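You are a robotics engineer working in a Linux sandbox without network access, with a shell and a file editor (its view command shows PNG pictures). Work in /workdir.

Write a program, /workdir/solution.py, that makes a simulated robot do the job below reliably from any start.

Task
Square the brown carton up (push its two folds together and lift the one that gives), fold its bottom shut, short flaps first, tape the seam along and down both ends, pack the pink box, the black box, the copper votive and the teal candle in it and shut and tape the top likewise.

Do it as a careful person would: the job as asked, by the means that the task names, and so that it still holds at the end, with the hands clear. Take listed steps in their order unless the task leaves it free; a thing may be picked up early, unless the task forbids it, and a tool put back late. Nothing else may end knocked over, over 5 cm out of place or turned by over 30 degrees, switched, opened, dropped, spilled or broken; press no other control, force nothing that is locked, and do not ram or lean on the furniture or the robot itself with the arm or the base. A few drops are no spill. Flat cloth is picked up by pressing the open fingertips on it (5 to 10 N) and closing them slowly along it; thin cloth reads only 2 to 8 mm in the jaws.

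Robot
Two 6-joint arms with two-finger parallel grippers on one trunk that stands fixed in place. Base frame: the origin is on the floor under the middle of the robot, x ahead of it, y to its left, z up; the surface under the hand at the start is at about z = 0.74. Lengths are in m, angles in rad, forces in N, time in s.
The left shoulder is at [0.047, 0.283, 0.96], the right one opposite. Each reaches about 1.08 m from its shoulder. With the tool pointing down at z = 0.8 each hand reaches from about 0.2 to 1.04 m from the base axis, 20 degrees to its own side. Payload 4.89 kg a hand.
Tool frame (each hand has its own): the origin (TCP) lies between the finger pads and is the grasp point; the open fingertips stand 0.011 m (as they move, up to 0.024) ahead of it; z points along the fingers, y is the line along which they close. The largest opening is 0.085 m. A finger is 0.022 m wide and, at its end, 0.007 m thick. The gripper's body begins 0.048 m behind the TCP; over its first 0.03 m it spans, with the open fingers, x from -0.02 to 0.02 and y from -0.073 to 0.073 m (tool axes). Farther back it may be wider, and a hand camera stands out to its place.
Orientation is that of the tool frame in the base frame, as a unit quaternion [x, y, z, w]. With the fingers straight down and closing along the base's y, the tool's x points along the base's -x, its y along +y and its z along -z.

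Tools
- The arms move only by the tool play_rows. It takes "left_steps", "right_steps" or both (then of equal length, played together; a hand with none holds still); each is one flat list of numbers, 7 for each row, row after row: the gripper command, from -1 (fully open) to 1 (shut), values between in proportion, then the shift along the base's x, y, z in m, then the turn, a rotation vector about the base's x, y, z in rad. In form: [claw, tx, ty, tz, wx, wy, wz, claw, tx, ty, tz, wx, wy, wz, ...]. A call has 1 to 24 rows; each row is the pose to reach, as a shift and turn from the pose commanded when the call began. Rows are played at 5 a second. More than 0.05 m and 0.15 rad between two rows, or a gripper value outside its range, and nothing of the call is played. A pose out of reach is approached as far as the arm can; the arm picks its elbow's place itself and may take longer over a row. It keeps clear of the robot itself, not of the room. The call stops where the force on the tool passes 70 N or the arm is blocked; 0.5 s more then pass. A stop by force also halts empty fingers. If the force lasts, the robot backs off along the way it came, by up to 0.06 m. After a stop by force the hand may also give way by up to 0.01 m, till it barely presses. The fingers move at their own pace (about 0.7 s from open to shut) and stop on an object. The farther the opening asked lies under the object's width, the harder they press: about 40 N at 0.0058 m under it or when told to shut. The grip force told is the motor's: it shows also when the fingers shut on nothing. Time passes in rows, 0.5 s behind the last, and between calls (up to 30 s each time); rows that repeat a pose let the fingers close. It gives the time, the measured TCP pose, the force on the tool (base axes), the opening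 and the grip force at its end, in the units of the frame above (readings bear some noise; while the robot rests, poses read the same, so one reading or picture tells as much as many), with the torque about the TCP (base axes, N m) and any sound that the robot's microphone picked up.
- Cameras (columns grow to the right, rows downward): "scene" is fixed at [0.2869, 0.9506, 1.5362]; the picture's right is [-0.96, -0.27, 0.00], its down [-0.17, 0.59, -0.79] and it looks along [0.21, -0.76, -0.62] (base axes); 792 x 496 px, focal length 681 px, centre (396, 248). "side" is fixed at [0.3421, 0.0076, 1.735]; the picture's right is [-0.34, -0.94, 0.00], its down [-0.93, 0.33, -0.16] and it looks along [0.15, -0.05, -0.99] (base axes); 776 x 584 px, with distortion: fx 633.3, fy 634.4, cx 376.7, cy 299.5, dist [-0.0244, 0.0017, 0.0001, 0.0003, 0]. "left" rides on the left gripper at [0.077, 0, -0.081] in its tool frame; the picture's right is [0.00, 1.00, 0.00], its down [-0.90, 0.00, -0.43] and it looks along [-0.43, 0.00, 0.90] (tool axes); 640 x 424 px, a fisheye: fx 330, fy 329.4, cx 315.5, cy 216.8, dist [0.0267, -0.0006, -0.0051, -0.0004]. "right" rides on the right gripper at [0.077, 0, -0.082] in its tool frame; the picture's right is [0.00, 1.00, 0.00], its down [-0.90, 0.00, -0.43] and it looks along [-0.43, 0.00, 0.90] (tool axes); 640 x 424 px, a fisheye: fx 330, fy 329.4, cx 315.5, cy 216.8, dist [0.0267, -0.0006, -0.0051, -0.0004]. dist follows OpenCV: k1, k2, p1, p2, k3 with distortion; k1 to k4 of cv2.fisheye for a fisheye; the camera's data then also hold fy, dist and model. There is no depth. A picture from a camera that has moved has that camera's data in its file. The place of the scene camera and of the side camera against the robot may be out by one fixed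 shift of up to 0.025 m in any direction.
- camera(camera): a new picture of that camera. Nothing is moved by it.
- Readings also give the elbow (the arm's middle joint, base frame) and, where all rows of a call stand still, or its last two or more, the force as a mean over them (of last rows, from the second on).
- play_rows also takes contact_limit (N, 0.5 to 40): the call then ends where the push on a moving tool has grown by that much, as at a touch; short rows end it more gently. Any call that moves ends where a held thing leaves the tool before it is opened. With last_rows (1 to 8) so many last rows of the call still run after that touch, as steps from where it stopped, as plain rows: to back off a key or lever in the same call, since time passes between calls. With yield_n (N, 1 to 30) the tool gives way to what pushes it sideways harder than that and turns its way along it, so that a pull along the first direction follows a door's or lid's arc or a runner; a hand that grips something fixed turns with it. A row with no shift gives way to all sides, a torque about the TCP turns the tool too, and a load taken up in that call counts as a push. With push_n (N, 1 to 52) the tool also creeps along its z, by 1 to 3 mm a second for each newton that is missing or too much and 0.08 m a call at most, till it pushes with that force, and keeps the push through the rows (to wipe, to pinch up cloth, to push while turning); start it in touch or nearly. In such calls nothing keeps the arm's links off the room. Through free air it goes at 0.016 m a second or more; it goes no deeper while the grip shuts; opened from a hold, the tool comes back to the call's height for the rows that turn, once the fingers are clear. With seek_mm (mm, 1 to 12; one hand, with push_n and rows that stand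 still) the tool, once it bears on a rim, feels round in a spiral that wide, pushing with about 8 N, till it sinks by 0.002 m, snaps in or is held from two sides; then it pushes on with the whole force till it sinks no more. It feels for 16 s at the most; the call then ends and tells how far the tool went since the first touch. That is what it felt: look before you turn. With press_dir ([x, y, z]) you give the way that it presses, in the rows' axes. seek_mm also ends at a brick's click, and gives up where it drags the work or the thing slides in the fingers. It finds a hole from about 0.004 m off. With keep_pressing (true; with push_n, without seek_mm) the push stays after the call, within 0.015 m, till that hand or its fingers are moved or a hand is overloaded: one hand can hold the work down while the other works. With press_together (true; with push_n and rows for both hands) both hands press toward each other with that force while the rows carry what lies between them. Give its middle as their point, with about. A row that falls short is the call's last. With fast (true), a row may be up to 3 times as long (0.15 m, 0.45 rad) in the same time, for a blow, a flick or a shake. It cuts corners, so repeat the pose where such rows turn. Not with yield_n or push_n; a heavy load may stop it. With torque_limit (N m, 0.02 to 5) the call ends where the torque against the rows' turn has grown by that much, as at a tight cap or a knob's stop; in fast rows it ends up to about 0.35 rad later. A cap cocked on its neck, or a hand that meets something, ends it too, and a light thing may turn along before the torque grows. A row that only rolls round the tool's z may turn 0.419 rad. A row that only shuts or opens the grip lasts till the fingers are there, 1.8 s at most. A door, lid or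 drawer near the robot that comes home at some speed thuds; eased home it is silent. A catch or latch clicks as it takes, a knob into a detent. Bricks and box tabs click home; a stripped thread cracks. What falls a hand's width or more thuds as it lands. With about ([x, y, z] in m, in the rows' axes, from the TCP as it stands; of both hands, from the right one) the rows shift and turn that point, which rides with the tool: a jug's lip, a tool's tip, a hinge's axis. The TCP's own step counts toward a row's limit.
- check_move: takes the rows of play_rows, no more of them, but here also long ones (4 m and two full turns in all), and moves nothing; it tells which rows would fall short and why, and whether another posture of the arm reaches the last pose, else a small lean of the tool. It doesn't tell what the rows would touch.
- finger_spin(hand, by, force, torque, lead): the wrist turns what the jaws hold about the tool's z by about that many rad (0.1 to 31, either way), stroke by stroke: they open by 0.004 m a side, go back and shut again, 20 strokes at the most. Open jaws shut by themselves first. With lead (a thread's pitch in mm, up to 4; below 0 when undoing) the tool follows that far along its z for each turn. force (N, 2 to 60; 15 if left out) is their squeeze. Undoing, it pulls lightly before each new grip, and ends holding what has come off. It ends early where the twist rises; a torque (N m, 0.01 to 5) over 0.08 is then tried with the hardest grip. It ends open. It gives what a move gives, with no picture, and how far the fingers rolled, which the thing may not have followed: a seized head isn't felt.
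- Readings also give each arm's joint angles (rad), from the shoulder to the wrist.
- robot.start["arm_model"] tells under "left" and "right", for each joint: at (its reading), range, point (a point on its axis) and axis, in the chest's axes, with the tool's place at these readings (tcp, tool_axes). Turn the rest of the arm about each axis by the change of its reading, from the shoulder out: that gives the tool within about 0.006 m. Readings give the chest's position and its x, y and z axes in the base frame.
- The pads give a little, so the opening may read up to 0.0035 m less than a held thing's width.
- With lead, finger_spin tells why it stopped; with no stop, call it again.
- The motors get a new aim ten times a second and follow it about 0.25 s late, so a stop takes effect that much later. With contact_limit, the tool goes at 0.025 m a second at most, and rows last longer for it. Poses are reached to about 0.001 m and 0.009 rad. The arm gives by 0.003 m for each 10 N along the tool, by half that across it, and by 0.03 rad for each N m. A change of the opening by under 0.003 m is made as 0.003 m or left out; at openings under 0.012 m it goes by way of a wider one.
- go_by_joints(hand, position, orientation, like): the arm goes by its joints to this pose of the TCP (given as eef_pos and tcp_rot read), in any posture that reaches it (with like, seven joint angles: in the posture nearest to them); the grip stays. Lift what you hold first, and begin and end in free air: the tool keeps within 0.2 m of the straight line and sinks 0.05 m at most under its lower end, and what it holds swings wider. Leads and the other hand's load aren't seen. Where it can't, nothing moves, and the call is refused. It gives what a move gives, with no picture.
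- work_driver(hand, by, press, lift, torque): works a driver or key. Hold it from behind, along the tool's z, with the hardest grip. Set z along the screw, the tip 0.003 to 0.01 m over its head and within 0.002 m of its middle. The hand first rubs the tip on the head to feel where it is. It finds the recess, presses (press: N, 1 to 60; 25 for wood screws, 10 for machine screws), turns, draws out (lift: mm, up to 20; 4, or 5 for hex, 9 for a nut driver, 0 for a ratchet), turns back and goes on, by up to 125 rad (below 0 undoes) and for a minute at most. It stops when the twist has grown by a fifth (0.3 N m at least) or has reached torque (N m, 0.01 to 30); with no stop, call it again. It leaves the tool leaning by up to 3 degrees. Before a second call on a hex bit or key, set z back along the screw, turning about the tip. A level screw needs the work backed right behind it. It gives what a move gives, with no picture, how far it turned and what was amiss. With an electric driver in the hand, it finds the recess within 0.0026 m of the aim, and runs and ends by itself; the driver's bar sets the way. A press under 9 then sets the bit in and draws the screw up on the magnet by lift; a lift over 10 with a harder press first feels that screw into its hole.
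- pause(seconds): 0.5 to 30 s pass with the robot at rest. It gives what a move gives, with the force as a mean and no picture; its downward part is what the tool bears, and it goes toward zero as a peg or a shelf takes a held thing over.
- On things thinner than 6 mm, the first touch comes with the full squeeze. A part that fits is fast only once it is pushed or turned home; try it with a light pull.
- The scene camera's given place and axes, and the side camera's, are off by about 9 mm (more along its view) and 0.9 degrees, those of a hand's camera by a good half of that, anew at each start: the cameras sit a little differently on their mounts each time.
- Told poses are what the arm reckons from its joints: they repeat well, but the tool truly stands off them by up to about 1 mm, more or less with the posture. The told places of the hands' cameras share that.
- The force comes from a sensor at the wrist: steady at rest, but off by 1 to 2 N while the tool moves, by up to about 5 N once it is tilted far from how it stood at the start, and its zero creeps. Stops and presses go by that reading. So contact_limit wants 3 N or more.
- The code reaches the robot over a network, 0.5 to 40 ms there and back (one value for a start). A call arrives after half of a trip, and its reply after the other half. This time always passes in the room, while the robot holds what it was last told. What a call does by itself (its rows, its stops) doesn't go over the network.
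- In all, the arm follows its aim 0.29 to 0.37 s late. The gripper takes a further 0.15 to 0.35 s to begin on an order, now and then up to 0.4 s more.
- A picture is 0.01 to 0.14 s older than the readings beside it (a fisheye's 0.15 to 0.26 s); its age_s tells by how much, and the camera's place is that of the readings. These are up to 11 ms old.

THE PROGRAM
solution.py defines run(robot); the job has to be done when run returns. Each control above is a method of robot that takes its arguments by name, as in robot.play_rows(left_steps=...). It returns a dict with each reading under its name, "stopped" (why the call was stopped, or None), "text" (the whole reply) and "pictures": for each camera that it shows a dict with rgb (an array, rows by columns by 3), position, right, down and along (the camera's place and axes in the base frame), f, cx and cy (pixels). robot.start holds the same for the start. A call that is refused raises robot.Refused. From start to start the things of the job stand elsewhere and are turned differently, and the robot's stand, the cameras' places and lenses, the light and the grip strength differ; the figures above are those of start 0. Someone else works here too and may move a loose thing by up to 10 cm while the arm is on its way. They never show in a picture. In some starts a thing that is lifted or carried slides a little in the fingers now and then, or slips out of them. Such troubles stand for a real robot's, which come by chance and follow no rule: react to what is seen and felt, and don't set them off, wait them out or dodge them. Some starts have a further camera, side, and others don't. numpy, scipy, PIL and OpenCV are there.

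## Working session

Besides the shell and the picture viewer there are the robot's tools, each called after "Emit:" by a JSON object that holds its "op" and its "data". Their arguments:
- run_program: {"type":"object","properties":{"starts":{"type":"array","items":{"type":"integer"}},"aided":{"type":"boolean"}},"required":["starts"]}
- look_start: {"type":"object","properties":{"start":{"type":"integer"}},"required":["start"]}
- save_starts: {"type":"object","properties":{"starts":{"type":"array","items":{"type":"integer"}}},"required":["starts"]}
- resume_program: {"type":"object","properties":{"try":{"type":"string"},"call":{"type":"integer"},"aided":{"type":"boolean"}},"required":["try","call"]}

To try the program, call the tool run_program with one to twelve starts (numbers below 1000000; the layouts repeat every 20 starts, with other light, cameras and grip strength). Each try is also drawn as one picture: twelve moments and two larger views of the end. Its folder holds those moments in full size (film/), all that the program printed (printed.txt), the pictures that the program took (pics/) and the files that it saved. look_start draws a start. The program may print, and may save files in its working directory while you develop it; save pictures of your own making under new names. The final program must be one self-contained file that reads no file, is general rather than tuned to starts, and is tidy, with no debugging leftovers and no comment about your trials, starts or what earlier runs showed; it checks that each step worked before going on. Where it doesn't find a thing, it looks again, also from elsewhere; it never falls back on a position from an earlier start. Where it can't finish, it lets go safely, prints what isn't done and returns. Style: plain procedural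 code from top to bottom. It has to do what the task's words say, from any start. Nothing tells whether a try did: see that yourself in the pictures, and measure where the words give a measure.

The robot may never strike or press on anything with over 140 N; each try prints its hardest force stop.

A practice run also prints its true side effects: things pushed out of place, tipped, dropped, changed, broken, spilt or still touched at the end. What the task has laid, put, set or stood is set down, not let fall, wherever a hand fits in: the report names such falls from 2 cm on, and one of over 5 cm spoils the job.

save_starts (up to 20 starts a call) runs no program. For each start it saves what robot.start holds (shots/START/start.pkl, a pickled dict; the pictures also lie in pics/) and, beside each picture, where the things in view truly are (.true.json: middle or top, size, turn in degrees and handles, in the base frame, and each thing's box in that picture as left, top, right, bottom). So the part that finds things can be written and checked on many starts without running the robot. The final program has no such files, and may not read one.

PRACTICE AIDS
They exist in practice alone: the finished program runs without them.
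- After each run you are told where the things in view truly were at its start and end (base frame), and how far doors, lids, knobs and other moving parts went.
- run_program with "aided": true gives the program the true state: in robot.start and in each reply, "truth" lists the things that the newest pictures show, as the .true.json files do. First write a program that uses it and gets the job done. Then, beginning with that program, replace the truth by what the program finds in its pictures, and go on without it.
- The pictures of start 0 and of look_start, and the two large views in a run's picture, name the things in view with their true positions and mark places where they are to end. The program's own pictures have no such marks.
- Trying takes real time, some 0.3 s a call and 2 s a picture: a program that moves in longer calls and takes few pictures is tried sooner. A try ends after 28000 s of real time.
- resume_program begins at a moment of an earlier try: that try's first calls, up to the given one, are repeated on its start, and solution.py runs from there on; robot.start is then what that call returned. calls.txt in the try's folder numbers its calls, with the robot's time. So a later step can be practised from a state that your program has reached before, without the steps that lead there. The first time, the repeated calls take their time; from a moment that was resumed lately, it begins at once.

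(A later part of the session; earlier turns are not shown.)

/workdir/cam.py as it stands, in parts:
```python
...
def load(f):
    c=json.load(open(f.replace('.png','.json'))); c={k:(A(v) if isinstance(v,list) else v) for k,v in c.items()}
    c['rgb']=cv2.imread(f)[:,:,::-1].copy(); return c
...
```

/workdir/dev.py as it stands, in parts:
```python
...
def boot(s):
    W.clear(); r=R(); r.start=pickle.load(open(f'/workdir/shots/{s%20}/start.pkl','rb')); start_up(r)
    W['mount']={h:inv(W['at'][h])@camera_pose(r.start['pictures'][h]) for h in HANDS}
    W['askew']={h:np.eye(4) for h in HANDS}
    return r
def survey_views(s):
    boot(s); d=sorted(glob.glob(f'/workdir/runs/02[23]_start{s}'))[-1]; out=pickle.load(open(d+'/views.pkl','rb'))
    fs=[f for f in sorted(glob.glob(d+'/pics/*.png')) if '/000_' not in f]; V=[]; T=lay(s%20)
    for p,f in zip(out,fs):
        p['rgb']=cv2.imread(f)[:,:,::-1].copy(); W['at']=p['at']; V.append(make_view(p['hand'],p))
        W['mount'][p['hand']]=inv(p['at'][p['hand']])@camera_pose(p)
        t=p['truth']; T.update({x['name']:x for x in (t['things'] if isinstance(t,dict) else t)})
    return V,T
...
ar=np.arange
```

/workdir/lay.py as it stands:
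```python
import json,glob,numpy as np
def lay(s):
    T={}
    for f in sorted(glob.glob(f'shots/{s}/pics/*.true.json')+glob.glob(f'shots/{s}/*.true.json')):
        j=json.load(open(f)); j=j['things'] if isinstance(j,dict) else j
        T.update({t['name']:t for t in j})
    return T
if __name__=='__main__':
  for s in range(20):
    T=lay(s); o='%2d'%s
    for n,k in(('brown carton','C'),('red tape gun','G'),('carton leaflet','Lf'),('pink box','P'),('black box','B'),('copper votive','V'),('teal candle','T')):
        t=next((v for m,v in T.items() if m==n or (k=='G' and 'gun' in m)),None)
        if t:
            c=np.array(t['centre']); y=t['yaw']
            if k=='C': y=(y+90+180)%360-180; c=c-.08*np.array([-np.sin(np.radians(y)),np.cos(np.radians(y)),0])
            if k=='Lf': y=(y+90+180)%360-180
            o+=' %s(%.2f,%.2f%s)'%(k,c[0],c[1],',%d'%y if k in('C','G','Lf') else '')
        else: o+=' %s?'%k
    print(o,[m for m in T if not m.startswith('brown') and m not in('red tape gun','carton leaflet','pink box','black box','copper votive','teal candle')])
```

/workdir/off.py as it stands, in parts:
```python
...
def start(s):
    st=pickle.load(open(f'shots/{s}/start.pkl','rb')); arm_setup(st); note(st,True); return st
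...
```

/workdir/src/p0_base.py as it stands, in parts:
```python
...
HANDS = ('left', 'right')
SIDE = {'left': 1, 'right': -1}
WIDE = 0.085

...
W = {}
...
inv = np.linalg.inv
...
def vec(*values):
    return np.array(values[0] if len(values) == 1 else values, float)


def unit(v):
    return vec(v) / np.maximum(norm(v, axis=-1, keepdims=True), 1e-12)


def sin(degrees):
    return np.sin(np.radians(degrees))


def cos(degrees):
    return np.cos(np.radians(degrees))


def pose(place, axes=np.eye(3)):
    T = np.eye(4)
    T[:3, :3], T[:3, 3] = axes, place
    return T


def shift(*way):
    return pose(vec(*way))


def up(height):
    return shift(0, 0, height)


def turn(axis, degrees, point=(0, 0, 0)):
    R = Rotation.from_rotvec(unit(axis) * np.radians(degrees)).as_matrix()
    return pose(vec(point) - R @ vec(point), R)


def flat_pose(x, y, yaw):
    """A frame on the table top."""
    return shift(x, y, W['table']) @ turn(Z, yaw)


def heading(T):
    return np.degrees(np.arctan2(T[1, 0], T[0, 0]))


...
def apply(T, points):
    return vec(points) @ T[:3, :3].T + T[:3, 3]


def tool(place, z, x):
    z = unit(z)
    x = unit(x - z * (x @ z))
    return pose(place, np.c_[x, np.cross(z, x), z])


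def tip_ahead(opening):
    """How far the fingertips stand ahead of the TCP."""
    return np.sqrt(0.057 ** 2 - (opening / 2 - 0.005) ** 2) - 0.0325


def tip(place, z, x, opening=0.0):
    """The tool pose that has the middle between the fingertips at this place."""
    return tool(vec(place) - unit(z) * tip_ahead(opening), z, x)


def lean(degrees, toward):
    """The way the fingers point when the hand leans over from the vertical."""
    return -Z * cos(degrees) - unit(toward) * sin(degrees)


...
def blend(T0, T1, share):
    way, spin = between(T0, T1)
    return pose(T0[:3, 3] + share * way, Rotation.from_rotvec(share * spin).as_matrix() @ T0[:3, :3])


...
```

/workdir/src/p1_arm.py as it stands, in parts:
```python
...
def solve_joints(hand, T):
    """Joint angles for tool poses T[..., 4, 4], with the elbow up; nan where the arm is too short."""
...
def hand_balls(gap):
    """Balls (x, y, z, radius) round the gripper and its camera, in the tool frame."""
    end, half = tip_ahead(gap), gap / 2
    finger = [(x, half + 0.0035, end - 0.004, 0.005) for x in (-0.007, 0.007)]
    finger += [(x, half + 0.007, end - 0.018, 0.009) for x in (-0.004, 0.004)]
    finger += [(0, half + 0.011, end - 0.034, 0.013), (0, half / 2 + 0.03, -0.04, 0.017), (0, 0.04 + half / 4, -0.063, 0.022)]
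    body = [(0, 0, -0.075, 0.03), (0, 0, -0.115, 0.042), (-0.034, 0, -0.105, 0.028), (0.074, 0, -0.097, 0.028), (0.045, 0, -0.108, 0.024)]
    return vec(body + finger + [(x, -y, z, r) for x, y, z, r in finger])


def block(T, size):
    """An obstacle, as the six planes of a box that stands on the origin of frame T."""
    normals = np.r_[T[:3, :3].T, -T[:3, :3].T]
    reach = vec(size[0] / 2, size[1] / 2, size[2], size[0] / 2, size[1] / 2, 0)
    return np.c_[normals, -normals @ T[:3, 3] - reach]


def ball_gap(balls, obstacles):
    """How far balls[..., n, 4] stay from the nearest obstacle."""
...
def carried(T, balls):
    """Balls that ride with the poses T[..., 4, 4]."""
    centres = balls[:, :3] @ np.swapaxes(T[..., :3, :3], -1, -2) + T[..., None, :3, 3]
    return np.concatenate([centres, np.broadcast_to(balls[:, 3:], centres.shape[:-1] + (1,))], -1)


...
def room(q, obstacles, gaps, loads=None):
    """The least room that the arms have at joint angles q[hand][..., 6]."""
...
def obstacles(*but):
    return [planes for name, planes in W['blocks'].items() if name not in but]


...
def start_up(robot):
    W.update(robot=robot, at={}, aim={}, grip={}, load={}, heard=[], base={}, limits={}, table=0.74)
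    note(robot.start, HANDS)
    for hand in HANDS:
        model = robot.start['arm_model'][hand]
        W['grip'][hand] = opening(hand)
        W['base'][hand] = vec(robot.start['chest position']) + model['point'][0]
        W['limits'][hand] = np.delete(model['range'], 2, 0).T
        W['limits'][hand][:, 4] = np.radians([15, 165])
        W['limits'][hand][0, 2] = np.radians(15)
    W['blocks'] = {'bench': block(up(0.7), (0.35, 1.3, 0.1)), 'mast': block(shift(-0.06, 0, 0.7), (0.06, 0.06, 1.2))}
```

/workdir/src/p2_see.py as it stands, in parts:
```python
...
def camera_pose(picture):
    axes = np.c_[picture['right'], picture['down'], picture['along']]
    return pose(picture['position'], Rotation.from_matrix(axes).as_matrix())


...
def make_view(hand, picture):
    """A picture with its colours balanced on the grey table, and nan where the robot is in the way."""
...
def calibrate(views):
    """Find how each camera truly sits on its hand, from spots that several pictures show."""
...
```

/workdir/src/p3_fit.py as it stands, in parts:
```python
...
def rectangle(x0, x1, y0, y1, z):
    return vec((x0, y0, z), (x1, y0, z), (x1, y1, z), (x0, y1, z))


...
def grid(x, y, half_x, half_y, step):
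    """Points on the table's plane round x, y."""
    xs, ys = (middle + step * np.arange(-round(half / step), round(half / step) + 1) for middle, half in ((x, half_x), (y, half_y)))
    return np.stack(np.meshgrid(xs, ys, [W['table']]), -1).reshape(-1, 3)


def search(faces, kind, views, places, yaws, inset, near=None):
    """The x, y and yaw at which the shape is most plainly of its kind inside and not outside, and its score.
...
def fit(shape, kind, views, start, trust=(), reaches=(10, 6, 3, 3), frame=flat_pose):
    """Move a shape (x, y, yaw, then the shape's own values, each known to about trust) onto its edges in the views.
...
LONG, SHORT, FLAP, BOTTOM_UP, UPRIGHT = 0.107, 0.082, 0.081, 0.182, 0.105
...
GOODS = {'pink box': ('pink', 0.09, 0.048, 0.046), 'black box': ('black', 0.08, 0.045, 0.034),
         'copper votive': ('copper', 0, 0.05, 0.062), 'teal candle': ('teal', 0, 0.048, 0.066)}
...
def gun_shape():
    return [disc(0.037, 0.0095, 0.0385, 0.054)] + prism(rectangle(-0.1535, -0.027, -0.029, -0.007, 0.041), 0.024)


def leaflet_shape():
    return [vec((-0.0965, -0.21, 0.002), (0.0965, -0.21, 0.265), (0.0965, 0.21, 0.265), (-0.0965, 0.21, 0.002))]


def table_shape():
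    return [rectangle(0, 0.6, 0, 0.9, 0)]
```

View /workdir/v/a.png

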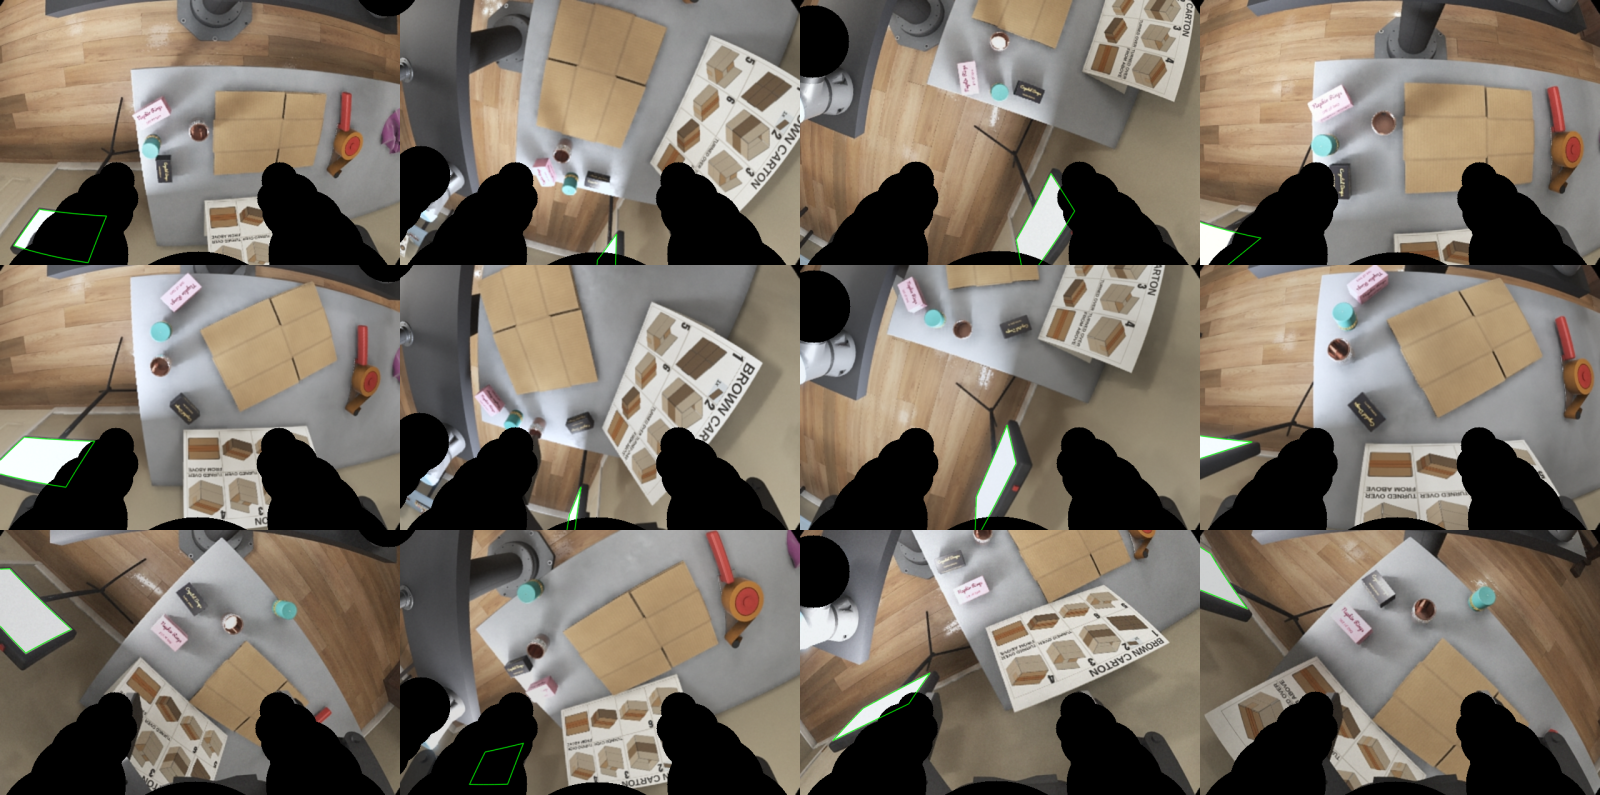

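```bash
cd /workdir && grep -E "push|a14|a30|a45|a100|a145|truth" runs/010_start0/printed.txt | cut -c1-170 | head -24; python3 - <<'E'
s=open('src/p1_arm.py').read()
a=s.index("    finger += [(0, half + 0.011"); b=s.index("    return vec(body")
s=s[:a]+"""    joint, knuckle = vec(0, half + 0.019, end - 0.059, 0.014), vec(0, 0.049 + min(gap / 7, 0.008), -0.07 - 0.28 * gap, 0.014)
    finger += [(0, half + 0.007, end - 0.036, 0.013), (0, half / 2 + 0.012, -0.055, 0.02), joint, (joint + knuckle) / 2, knuckle]
    body = [(0, 0, -0.085, 0.034), (0, 0, -0.12, 0.04), (-0.032, 0, -0.105, 0.027), (0.075, 0, -0.097, 0.027), (0.045, 0, -0.108, 0.024)]
"""+s[b:]
s=s.replace("load={}, heard=[], base={}, limits={}, table=0.74)","load={}, heard=[], base={}, limits={}, mount={}, askew={}, things={})")
s=s.replace("        W['limits'][hand] = np.delete","        W['mount'][hand] = inv(W['at'][hand]) @ camera_pose(robot.start['pictures'][hand])\n        W['askew'][hand] = np.eye(4)\n        W['limits'][hand] = np.delete")
open('src/p1_arm.py','w').write(s)
E
sed -i "s/W\['table'\]/TABLE/g" src/p*.py; sed -i "s/^WIDE = 0.085/WIDE = 0.085\nTABLE = 0.74/" src/p0_base.py
cat > src/p4_moves.py <<'E'
# ---------------------------------------------------------------- the hands' paths, in the carton's own frame
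# x runs along the seam, y to the left and z up from the table. A path is a list of (left, right) tool poses.

ROLLER = vec(0.1415, -0.0505, 0)
GUN_LEAN = 27
GUN_BALLS = vec([(0.1415, -0.0505, z, 0.016) for z in (-0.015, 0.015)] + [(0.1, -0.03, 0, 0.03), (0.038, 0.009, 0, 0.06)]
                + [(x, -0.018, 0, 0.017) for x in (-0.145, -0.12, -0.095)])
GUN_BALLS[:, 2] += 0.029
SPOTS = {'pink box': (0.036, 0.029, 0.028, 4), 'black box': (-0.036, -0.031, 0.025, 4),
         'copper votive': (0.038, -0.048, 0.026, 10), 'teal candle': (-0.038, 0.046, 0.024, 10)}


def touching(point, normal, z, x, gap=0.0):
    """The pose in which the shut fingertips, or with a gap the one on the normal's side, touch a face at this point."""
    axes = tool(point, z, x)[:3, :3]
    thick = 0.0035 if gap else 0.007
    return tip(point + normal * (0.011 * abs(normal @ axes[:, 0]) + thick * abs(normal @ axes[:, 1])), z, x, gap)


def on_flap(out, hinge, bend, radius, face=1):
    """A point on the outer (or inner) face of the flap on that side, and the face's normal."""
    half, height = (LONG, hinge - 0.0035) if out[0] else (SHORT, hinge)
    normal = face * (out * cos(bend) + Z * sin(bend))
    return out * (half - radius * sin(bend)) + Z * (height + radius * cos(bend)) + 0.0018 * normal, normal


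def slide_pair(height):
    """Both hands, shut, over the flat carton's walls."""
    return [tip((0, side * 0.1, height), lean(10, side * Y), -X) for side in (1, -1)]


def at_fold(side, y, z, tilt, along):
    return tool((along, y, z), lean(tilt, side * Y), Y) @ shift(side * 0.011, 0, -tip_ahead(0.05))


def squaring_pair(angle, squeeze, along=0.0):
    """Both hands at the flat carton's folds when its short walls stand at this angle, pushed together by so much."""
    left = vec(0.185 - 0.16 * (1 - cos(min(angle, 90))), 0.0033)
    foot = left - (0.21, 0)
    right = foot + 0.16 * vec(-cos(angle), sin(angle))
    inward = squeeze * unit(left - right)
    sink = np.interp(angle, (30, 45), (0, 0.015))
    right += sink * (vec(sin(6), -1) if angle < 84 else vec(cos(angle), -sin(angle)))
    return [at_fold(1, left[0] - inward[0], left[1], np.interp(angle, (45, 100), (6, 30)), along),
            at_fold(-1, *(right + inward), 6, along)]


def pinch_pair(slant):
    """Both hands on the short bottom flaps of the sleeve."""
    return [tool((side * LONG, 0, 0.2435), (0, cos(slant), -sin(slant)), Z) for side in (1, -1)]


def carry_frames(start, end, middle, height):
    """Frames that lift the carton, turn it about its middle with that at this height, and set it down."""
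    first, last = start @ shift(middle), end @ shift(middle)
    high = [up(TABLE + height - T[2, 3]) @ T for T in (first, last)]
    return [T @ shift(-vec(middle)) for T in [first] + [blend(*high, k) for k in np.linspace(0, 1, 9)] + [last]]


def short_flaps_path(hinge, splay):
    """The left hand folds the far flap; the open right hand folds the near one and comes down on both."""
    path = []
    for far, near, radius in ((0, 0, 0.061), (12, 12, 0.061), (25, 25, 0.061), (40, 36, 0.061), (58, 44, 0.056),
                              (76, 52, 0.049), (90, 64, 0.042), (90, 78, 0.042), (90, 92, 0.042)):
        path.append([shift(0, 0.03, 0) @ touching(*on_flap(X, hinge, far, radius), lean(42, X), Y),
                     shift(0.046, -0.017, 0) @ touching(*on_flap(-X, hinge, near, 0.061), lean(7, -Y), Y, WIDE)])
    outside = [shift(side * (0.012 + FLAP * sin(splay)), 0, 0) @ T for side, T in zip((1, -1), path[0])]
    return [[up(0.05) @ T for T in outside], outside] + path


def left_flap_path(hinge, splay):
    path = [shift(-0.045, 0, 0) @ touching(*on_flap(Y, hinge, bend, radius), lean(45, Y), Y)
            for bend, radius in ((0, 0.065), (15, 0.065), (30, 0.065), (45, 0.063), (60, 0.058), (75, 0.052), (90, 0.046))]
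    outside = shift(0, 0.012 + FLAP * sin(splay), -0.005) @ path[0]
    return [shift(0, 0.01, 0.045) @ outside, outside] + path


def right_flap_path(hinge, splay):
    """The half-open right hand folds the right flap and comes down on both long flaps."""
    path = [shift(0.06, 0.0335, 0) @ touching(*on_flap(-Y, hinge, bend, 0.0485), lean(20, X), -X, 0.06) for bend in range(0, 91, 15)]
    outside = shift(0, -0.012 - FLAP * sin(splay), 0) @ path[0]
    return [up(0.06) @ outside, outside] + path


def side_hold(hinge):
    return touching(*on_flap(-Y, hinge, 90, 0.022), lean(40, -Y), -X) @ np.eye(4)


def gun_grip(slant):
    """The left hand on the gun's handle, in the frame of the gun as it lies."""
    return tool((-0.052, -0.018, 0.029), lean(slant, -X), -X)


def taping_pose(hinge, x, z, pitch):
    """The left hand when the gun's roller is at x and so far over the hinges, with the gun pitched head forward."""
    axes = np.c_[(sin(pitch), 0, -cos(pitch)), (-cos(pitch), 0, -sin(pitch)), Y]
    return pose(vec(x, 0, hinge + z) - axes @ (ROLLER + 0.029 * Z), axes) @ gun_grip(GUN_LEAN)


def gun_load(slant):
    return carried(inv(gun_grip(slant)), GUN_BALLS)


def squeeze_pair(frame, point, gap, spread):
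    """Both hands' fingertips at this distance from the long walls, either side of a point of the carton."""
    middle = apply(frame, point)
    return [tip(middle + side * (SHORT + 0.0018 + gap) * Y, (0.707 * cos(spread), -side * sin(spread), -0.707 * cos(spread)),
                side * Y * (1 if spread < 40 else -1), 0.06) @ shift(0.011 if spread < 40 else -0.011, 0, 0) for side in (1, -1)]


def splay_path(out):
    """Both hands, shut, bend two opposite top flaps outward."""
    aside = np.cross(Z, out) * (0.02 if out[0] else -0.03)
    path = [[shift(side * aside) @ touching(*on_flap(side * out, UPRIGHT, bend, 0.066, -1), lean(12, side * out), side * out)
             for side in (1, -1)] for bend in (0, -12, -24, -36, -48)]
    inside = [shift(-side * 0.012 * out) @ T for side, T in zip((1, -1), path[0])]
    return [[up(0.045) @ T for T in inside], inside] + path


def good_grip(name):
    """The right hand on a good, in the good's frame; it leans toward its camera, which is on the good's +x side."""
    _, _, width, height = GOODS[name]
    return tip((0, 0, height - SPOTS[name][2]), lean(SPOTS[name][3], X), X, width)


def packed_pose(name):
    x, y = SPOTS[name][:2]
    return shift(x, y, 0.0075) @ turn(Z, -90 * np.sign(y))


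def box_balls(x, y, z0, z1):
    """Small balls over the faces of a box."""
    cells = vec(list(itertools.product(range(5), range(4), range(5))))
    cells = cells[((cells == 0) | (cells == (4, 3, 4))).any(1)]
    return np.c_[cells / (4, 3, 4) * (2 * x, 2 * y, z1 - z0) + (-x, -y, z0), np.full(len(cells), 0.004)]


# ---------------------------------------------------------------- choosing where to work

def leg(left=None, right=None, gaps=(0, 0), load=None):
    """A stretch of work to be checked for room: each hand's poses and opening, and what the left hand carries."""
    poses = {hand: np.reshape(T, (-1, 4, 4)) for hand, T in zip(HANDS, (left, right)) if T is not None}
    return poses, dict(zip(HANDS, gaps)), {'left': load}


def least_room(frames, legs, blocks, least=None):
    """For each frame, the least room that the arms have on these legs; frames with none are not followed up."""
    least = np.full(len(frames), 0.04) if least is None else least.copy()
    for poses, gaps, loads in legs:
        alive = np.flatnonzero(least > 0)
        for part in np.array_split(alive, len(alive) // 400 + 1) if len(alive) else ():
            q = {hand: solve_joints(hand, frames[part, None] @ T) for hand, T in poses.items()}
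            free = room(q, blocks, gaps, loads).min(1)
            for angles in q.values():
                free[(np.abs(np.diff(angles, axis=1)) > 2.6).any((1, 2))] = -1
            least[part] = np.minimum(least[part], free)
    return least


def table_room(frames, x, y):
    """How far a rectangle of these half sizes stays inside the table's front and right edges."""
    corners = carried(inv(W['things']['table']) @ frames, np.c_[rectangle(-x, x, -y, y, 0), np.zeros(4)])
    return corners[..., :2].min((-1, -2))


def closing_legs(hinge, splay):
    short = short_flaps_path(hinge, splay)
    left, right = left_flap_path(hinge, splay), right_flap_path(hinge, splay)
    return [leg(*zip(*[short[i] for i in (1, 5, -1)]), gaps=(0, WIDE)), leg([left[1], left[-1]], short[-1][1], (0, WIDE)),
            leg(left[-1], [right[1], right[-1]], (0, 0.06))]


def taping_legs(hinge):
    first = [taping_pose(hinge, *at) for at in ((-0.14, -0.047, 15), (-0.045, 0.012, -3))]
    second = [taping_pose(hinge, *at) for at in ((-0.04, 0.012, -5), (0.09, 0.012, -52), (0.125, -0.052, -52), (0.14, -0.04, -35))]
    return [leg(second, side_hold(hinge), (0.022, 0), gun_load(GUN_LEAN)),
            leg(first, right_flap_path(hinge, 0)[-1], (0.022, 0.06), gun_load(GUN_LEAN))]


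# The taped carton's frame as it stands bottom up, lies on its end and stands upright, and where it is squeezed.
TUMBLES = [np.eye(4), shift(-0.093, 0, 0.1088) @ turn(Y, 90), shift(0, 0, 0.186) @ turn(Y, 180)]
SQUEEZED = [(0, 0, 0.13), (0, 0, 0.12)]


def tumble_path(k, start, end, spread, gap):
    """Both hands' poses through the k-th quarter turn, from carton frame start to end, and the carton's frames."""
    frames = carry_frames(start @ TUMBLES[k], end @ TUMBLES[k + 1], (0, 0, 0.093), 0.165)
    grips = [inv(TUMBLES[k]) @ T for T in squeeze_pair(TUMBLES[k], SQUEEZED[k], gap, spread)]
    return [[frame @ T for T in grips] for frame in frames], frames


def tumble_legs(spread):
    base = up(TABLE)
    return [leg(*zip(*[[inv(base) @ T for T in pair] for pair in tumble_path(k, base, base, spread, 0.012)[0][::5]]), gaps=(0.06, 0.06))
            for k in (1, 0)]


def packing_legs():
    splays = [leg(*zip(*splay_path(out)[1::5])) for out in (X, Y)]
    return splays + [leg(right=[up(h) @ packed_pose(name) @ good_grip(name) for h in (0, 0.2)], gaps=(0, 0.055)) for name in GOODS]


def choose_station():
    """The places to fold, tape and pack the carton at, best first, each with its room and the way to squeeze it there."""
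    middle = W['things']['flat'][:2, 3]
    frames = vec([pose(place) @ turn(Z, yaw) for place in grid(*middle, 0.26, 0.24, 0.02) for yaw in range(0, 81, 8)])
    blocks, no_gun = obstacles('carton'), obstacles('carton', 'gun')
    least = np.minimum(table_room(frames, 0.11, 0.085), 0.04)
    for balls, near in ((box_balls(0.125, 0.1, 0.01, 0.26), blocks), (box_balls(0.145, 0.12, 0.15, 0.19), blocks)):
        alive = least > 0
        least[alive] = np.minimum(least[alive], ball_gap(carried(frames[alive], balls), near))
    least = least_room(frames, taping_legs(UPRIGHT), [W['blocks'][name] for name in ('bench', 'mast', 'leaflet', 'lamp')], least)
    least = least_room(frames, taping_legs(BOTTOM_UP), no_gun, least)
    least = least_room(frames, closing_legs(UPRIGHT, 25) + closing_legs(BOTTOM_UP, 0) + packing_legs(), blocks, least)
    options = [(free, i, spread) for spread in (32, 45) for i, free in enumerate(least_room(frames, tumble_legs(spread), blocks, least)) if free > 0]
    return [(free, frames[i], spread) for free, i, spread in sorted(options, key=lambda o: -o[0])]


E
cat >> dev.py <<'E'
def truth_world(s):
    r=boot(s); cache='/workdir/v/world%d.pkl'%s
    if not os.path.exists(cache):
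        T=lay(s); th={}
        if s<10: V,T=survey_views(s); calibrate(V)
        else: V=[make_view(h,r.start['pictures'][h]) for h in HANDS]
        g,sc=search(table_shape(),'grey',V,grid(.32,-.25,.28,.26,.01),[0,-45],.02); th['table']=flat_pose(*fit(table_shape,'grey',V,g)[0])
        F=lambda n,dy=0: flat_pose(*T[n]['centre'][:2],T[n]['yaw']+dy)
        th['flat']=F('brown carton',90)@shift(0,-.08,0)
        for n in GOODS: th[n]=F(n)
        if 'red tape gun' in T: th['gun']=F('red tape gun')
        else: th['gun']=flat_pose(*fit(gun_shape,'red',V,search(gun_shape()[:2],'red',V,grid(.65,.4,.35,.3,.012),ar(-90,91,10),.009)[0])[0])
        if 'carton leaflet' in T: th['leaflet']=F('carton leaflet',90)
        else: th['leaflet']=flat_pose(*fit(leaflet_shape,'paper',V,search(leaflet_shape(),'paper',V,grid(.82,0,.28,.42,.02),ar(-64,33,6),.012)[0])[0])
        th['lamp']=th['table']@shift(.439,-.27,0)
        pickle.dump(th,open(cache,'wb'))
    for n,T in pickle.load(open(cache,'rb')).items(): place_thing(n,T)
def xy(T): return '(%.3f %.3f %.0f)'%(T[0,3],T[1,3],heading(T))
E
cat >> src/p3_fit.py <<'E'
def place_thing(name, T):
    """Note where a thing is, and the room that it takes."""
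    W['things'][name] = T
    if name in GOODS:
        _, length, width, height = GOODS[name]
        W['blocks'][name] = block(T, (length or width, width, height))
        if not length:
            W['blocks'][name] = np.r_[W['blocks'][name], block(T @ turn(Z, 45), (width, width, height))]
    elif name == 'gun':
        W['blocks'][name] = np.r_[block(T, (0.31, 0.128, 0.058)), block(T @ shift(0, -0.008, 0) @ turn(Z, 14), (1, 0.16, 0.058))]
    elif name == 'leaflet':
        slope = T[:3, :3] @ unit((-0.265, 0, 0.193))
        W['blocks'][name] = np.r_[block(T, (0.2, 0.425, 0.268)), [[*slope, -slope @ apply(T, (-0.1, 0, 0))]]]
    elif name == 'lamp':
        W['blocks'][name] = block(T @ up(-0.7), (0.1, 0.32, 1.0))
    elif name == 'flat':
        W['blocks']['carton'] = block(T, (0.263, 0.372, 0.013))


E
cat > t1.py <<'E'
exec(open('dev.py').read())
for s in range(20):
    truth_world(s); t=time.time(); o=choose_station()
    print(s,'table',xy(W['things']['table']),'flat',xy(W['things']['flat']),len(o),*['%.3f%s%d'%(f,xy(T),sp) for f,T,sp in o[:2]],'%.0fs'%(time.time()-t))
E
python3 t1.py
```

```text
   truth [0.546, 0.18, 0.742] -90.0 0 bbf=0 btf=0 bw=178 fbf=0 ftf=0 lbf=0 lw=2 rbf=0 rtf=0 rw=2
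push 13s l[546, 298, 763] F[-0.4, 24.5, 0.7] r[546, -97, 768] F[-0.2, -24.1, 2.3] 
a14 15s l[546, 293, 763] F[0.2, 25.1, -1.6] r[546, -97, 802] F[1.2, -25.0, 4.0] 
   truth [0.546, 0.176, 0.742] -90.0 0 bbf=0 btf=0 bw=166 lbf=0 ltf=0 lw=13 rbf=0 rtf=0 rw=13
a30 17s l[546, 278, 763] F[-0.1, 5.7, -1.4] r[546, -99, 843] F[0.2, -4.9, 0.7] 
   truth [0.546, 0.159, 0.744] -90.0 1 bbf=0 btf=0 bw=152 lbf=0 ltf=0 lw=27 rbf=0 rtf=0 rw=27
a45 19s l[546, 258, 763] F[0.1, 19.7, -1.9] r[547, -102, 865] F[0.2, -16.2, 10.4] 
   truth [0.546, 0.139, 0.742] -90.0 0 bbf=0 btf=0 bw=140 lbf=0 ltf=0 lw=39 rbf=0 rtf=0 rw=39
   truth [0.548, 0.082, 0.744] -89.0 1 bbf=0 btf=0 bw=112 fbf=0 lbf=0 ltf=0 lw=67 rbf=0 rtf=0 rw=67
a100 26s l[548, 152, 764] F[-1.2, 20.6, 17.0] r[547, -71, 921] F[-1.9, -1.5, 32.2] 
   truth [0.549, 0.027, 0.748] -89.0 3 bbf=0 btf=0 bw=79 ftf=0 lbf=0 ltf=0 lw=100 rbf=0 rtf=0 rw=100
   truth [0.549, 0.027, 0.748] -89.0 3 bbf=0 btf=0 bw=79 ftf=0 lbf=0 ltf=0 lw=100 rbf=0 rtf=0 rw=100
   truth [0.549, 0.032, 0.742] -89.0 0 bbf=0 btf=0 bw=84 lbf=0 ltf=0 lw=95 rbf=0 rtf=0 rw=95
   truth [0.55, 0.023, 0.742] -89.0 0 bbf=0 btf=0 bw=62 fbf=0 ftf=0 lbf=0 lw=117 rbf=0 rtf=0 rw=117
a145 35s l[546, 281, 964] F[0.4, 0.7, -0.2] r[550, 20, 878] F[-0.2, -12.0, 37.8] 
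   truth [0.553, 0.026, 0.742] -89.0 0 bbf=0 btf=0 bw=45 fbf=0 ftf=0 lbf=0 lw=135 rbf=0 rtf=0 rw=135
   truth [0.553, 0.026, 0.742] -89.0 0 bbf=0 btf=0 bw=45 fbf=0 ftf=0 lbf=0 lw=135 rbf=0 rtf=0 rw=135
   truth [0.549, 0.021, 0.742] -90.0 0 bbf=0 btf=0 bw=53 fbf=0 ftf=0 lbf=0 lw=126 rbf=0 rtf=0 rw=126
   truth None None None bbf=0 btf=0 bw=88 fbf=0 ftf=0 lbf=0 lw=91 rbf=0 rtf=0 rw=91
   truth None None None bbf=0 btf=0 bw=88 fbf=0 ftf=0 lbf=0 lw=91 rbf=0 rtf=0 rw=91
0 table (0.345 -0.330 0) flat (0.545 0.080 0) 324 0.021(0.565 0.060 16)45 0.021(0.525 0.060 16)45 2s
1 table (0.346 -0.230 0) flat (0.602 0.170 -10) 164 0.022(0.522 0.090 16)32 0.022(0.542 0.090 16)32 1s
2 table (0.246 -0.282 0) flat (0.505 0.158 14) 133 0.018(0.505 0.118 24)32 0.018(0.505 0.138 32)32 1s
3 table (0.328 -0.019 -45) flat (0.758 0.092 -16) 0 1s
4 table (0.196 -0.331 0) flat (0.383 0.072 27) 181 0.021(0.443 0.052 16)32 0.020(0.423 0.032 16)32 2s
5 table (0.297 -0.231 0) flat (0.495 0.180 0) 90 0.022(0.535 0.140 24)45 0.021(0.495 0.160 0)45 1s
6 table (0.245 -0.231 0) flat (0.491 0.067 8) 60 0.020(0.471 0.087 24)32 0.016(0.451 0.067 24)32 1s
7 table (0.294 -0.280 -0) flat (0.529 0.092 8) 271 0.022(0.529 0.072 16)32 0.022(0.529 0.092 16)45 2s
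8 table (0.247 -0.281 0) flat (0.445 0.130 0) 143 0.018(0.505 0.110 24)32 0.018(0.505 0.130 24)32 2s
9 table (0.187 -0.090 -45) flat (0.699 0.034 -41) 33 0.022(0.579 0.074 16)32 0.020(0.579 0.094 16)32 1s
10 table (0.110 -0.002 1) flat (0.450 0.234 -4) 0 1s
11 table (0.344 -0.182 -1) flat (0.374 0.244 10) 1 0.007(0.494 0.144 32)32 0s
12 table (0.276 -0.178 -0) flat (0.504 0.182 24) 46 0.017(0.504 0.142 32)32 0.016(0.464 0.122 0)45 2s
13 table (0.166 -0.286 0) flat (0.424 0.130 -8) 124 0.020(0.484 0.130 0)45 0.020(0.464 0.130 0)45 2s
14 table (0.231 -0.042 -45) flat (0.618 0.060 -45) 7 0.013(0.578 0.100 16)32 0.009(0.558 0.100 32)45 1s
15 table (0.337 -0.281 -0) flat (0.402 0.149 -1) 69 0.017(0.502 0.129 32)32 0.013(0.502 0.109 32)32 1s
16 table (0.289 -0.334 0) flat (0.328 0.068 2) 18 0.006(0.428 0.028 16)32 0.005(0.428 0.068 24)32 1s
17 table (0.393 -0.334 1) flat (0.573 0.103 1) 172 0.022(0.553 0.063 16)45 0.021(0.553 0.083 16)45 1s
18 table (0.380 -0.327 0) flat (0.469 0.083 21) 102 0.017(0.529 0.103 24)32 0.017(0.529 0.103 24)45 1s
19 table (0.301 -0.277 1) flat (0.432 0.118 -14) 16 0.011(0.472 0.118 32)32 0.010(0.472 0.098 32)32 1s
```

```bash
cd /workdir; ls; ls src; wc -l src/*; cat src/p0_base.py
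```

```text
__pycache__
cam.py
dev.py
e1.py
flaps.py
gun.py
kin.py
lay.py
lib.py
mk
mont.py
off.py
pics
runs
shots
solution.py
src
start0
summ.py
t1.py
t2.py
v
p0_base.py
p1_arm.py
p2_see.py
p3_fit.py
p4_moves.py
x_survey.py
  181 src/p0_base.py
  191 src/p1_arm.py
  110 src/p2_see.py
  228 src/p3_fit.py
  218 src/p4_moves.py
   32 src/x_survey.py
  960 total
"""Set up a flat carton, tape its bottom, pack four goods in it and tape its top, with two arms."""
import itertools

import cv2
import numpy as np
from scipy.optimize import least_squares
from scipy.spatial.transform import Rotation

X, Y, Z = np.eye(3)
HANDS = ('left', 'right')
SIDE = {'left': 1, 'right': -1}
WIDE = 0.085
TABLE = 0.74

# What the program knows: the last readings, what it has commanded, and where things are.
W = {}


class Stuck(Exception):
    """A step did not work and cannot be made good."""


# ---------------------------------------------------------------- poses

inv = np.linalg.inv
norm = np.linalg.norm


def vec(*values):
    return np.array(values[0] if len(values) == 1 else values, float)


def unit(v):
    return vec(v) / np.maximum(norm(v, axis=-1, keepdims=True), 1e-12)


def sin(degrees):
    return np.sin(np.radians(degrees))


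def cos(degrees):
    return np.cos(np.radians(degrees))


def pose(place, axes=np.eye(3)):
    T = np.eye(4)
    T[:3, :3], T[:3, 3] = axes, place
    return T


def shift(*way):
    return pose(vec(*way))


def up(height):
    return shift(0, 0, height)


def turn(axis, degrees, point=(0, 0, 0)):
    R = Rotation.from_rotvec(unit(axis) * np.radians(degrees)).as_matrix()
    return pose(vec(point) - R @ vec(point), R)


def flat_pose(x, y, yaw):
    """A frame on the table top."""
    return shift(x, y, TABLE) @ turn(Z, yaw)


def heading(T):
    return np.degrees(np.arctan2(T[1, 0], T[0, 0]))


def wrap(degrees, period=360):
    return (degrees + period / 2) % period - period / 2


def apply(T, points):
    return vec(points) @ T[:3, :3].T + T[:3, 3]


def tool(place, z, x):
    z = unit(z)
    x = unit(x - z * (x @ z))
    return pose(place, np.c_[x, np.cross(z, x), z])


def tip_ahead(opening):
    """How far the fingertips stand ahead of the TCP."""
    return np.sqrt(0.057 ** 2 - (opening / 2 - 0.005) ** 2) - 0.0325


def tip(place, z, x, opening=0.0):
    """The tool pose that has the middle between the fingertips at this place."""
    return tool(vec(place) - unit(z) * tip_ahead(opening), z, x)


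def lean(degrees, toward):
    """The way the fingers point when the hand leans over from the vertical."""
    return -Z * cos(degrees) - unit(toward) * sin(degrees)


def between(T0, T1):
    return T1[:3, 3] - T0[:3, 3], Rotation.from_matrix(T1[:3, :3] @ T0[:3, :3].T).as_rotvec()


def blend(T0, T1, share):
    way, spin = between(T0, T1)
    return pose(T0[:3, 3] + share * way, Rotation.from_rotvec(share * spin).as_matrix() @ T0[:3, :3])


# ---------------------------------------------------------------- talking to the robot

def note(reply, settle=()):
    """Keep the readings; for the hands in settle, further moves count from where they truly are."""
    if 'left_eef_pos' in reply:
        W['reply'] = {key: value for key, value in reply.items() if key != 'pictures'}
        for hand in HANDS:
            W['at'][hand] = pose(reply[hand + '_eef_pos'], Rotation.from_quat(reply[hand + '_tcp_rot']).as_matrix())
            if hand in settle:
                W['aim'][hand] = W['at'][hand]


def force(hand):
    return vec(W['reply'][hand + '_contact_force'])


def opening(hand):
    return W['reply'][hand + '_opening']


def joints(hand):
    return np.delete(W['reply'][hand + '_joint angles'], 2)


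def play(rows, **options):
    """Play one pose a row for each hand given. Returns why the robot stopped, or None."""
    total = len(next(iter(rows.values())))
    done = 0
    while done < total:
        count = int(np.ceil((total - done) / np.ceil((total - done) / 24)))
        steps = {}
        for hand, poses in rows.items():
            claw = float(np.clip(1 - 2 * W['grip'][hand] / WIDE, -1, 1))
            steps[hand + '_steps'] = [float(value) for T in poses[done:done + count]
                                      for value in (claw, *np.concatenate(between(W['aim'][hand], T)))]
        reply = W['robot'].play_rows(**steps, **options)
        done += count
        W['aim'].update({hand: poses[done - 1] for hand, poses in rows.items()})
        stop = reply['stopped'] or ('out of reach' if 'hand out of reach' in reply['text'] else None)
        note(reply, rows if stop or 'push_n' in options else ())
        W['heard'] += [line for line in reply['text'].split('\n') if line.startswith('heard')]
        if stop:
            return stop
    return None


def move(left=None, right=None, step=0.04, hold=0, **options):
    """Go straight from pose to pose, both hands in step. Returns why the robot stopped, or None."""
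    paths = {hand: [path] if np.ndim(path) == 2 else list(path)
             for hand, path in zip(HANDS, (left, right)) if path is not None}
    length = max(map(len, paths.values()))
    paths = {hand: [W['aim'][hand]] + path + path[-1:] * (length - len(path)) for hand, path in paths.items()}
    rows = {hand: [] for hand in paths}
    for i in range(length):
        legs = [between(path[i], path[i + 1]) for path in paths.values()]
        count = int(max(max(norm(way) / step, norm(spin) / 0.145) for way, spin in legs) - 1e-6) + 1
        for hand, path in paths.items():
            rows[hand] += [blend(path[i], path[i + 1], (k + 1) / count) for k in range(count)]
    return play({hand: poses + poses[-1:] * hold for hand, poses in rows.items()}, **options)


def must(stop, doing):
    if stop:
        raise Stuck('%s: %s' % (doing, stop))


def grip(hold=3, **openings):
    W['grip'].update(openings)
    return move(**{hand: W['aim'][hand] for hand in openings}, hold=hold)
```

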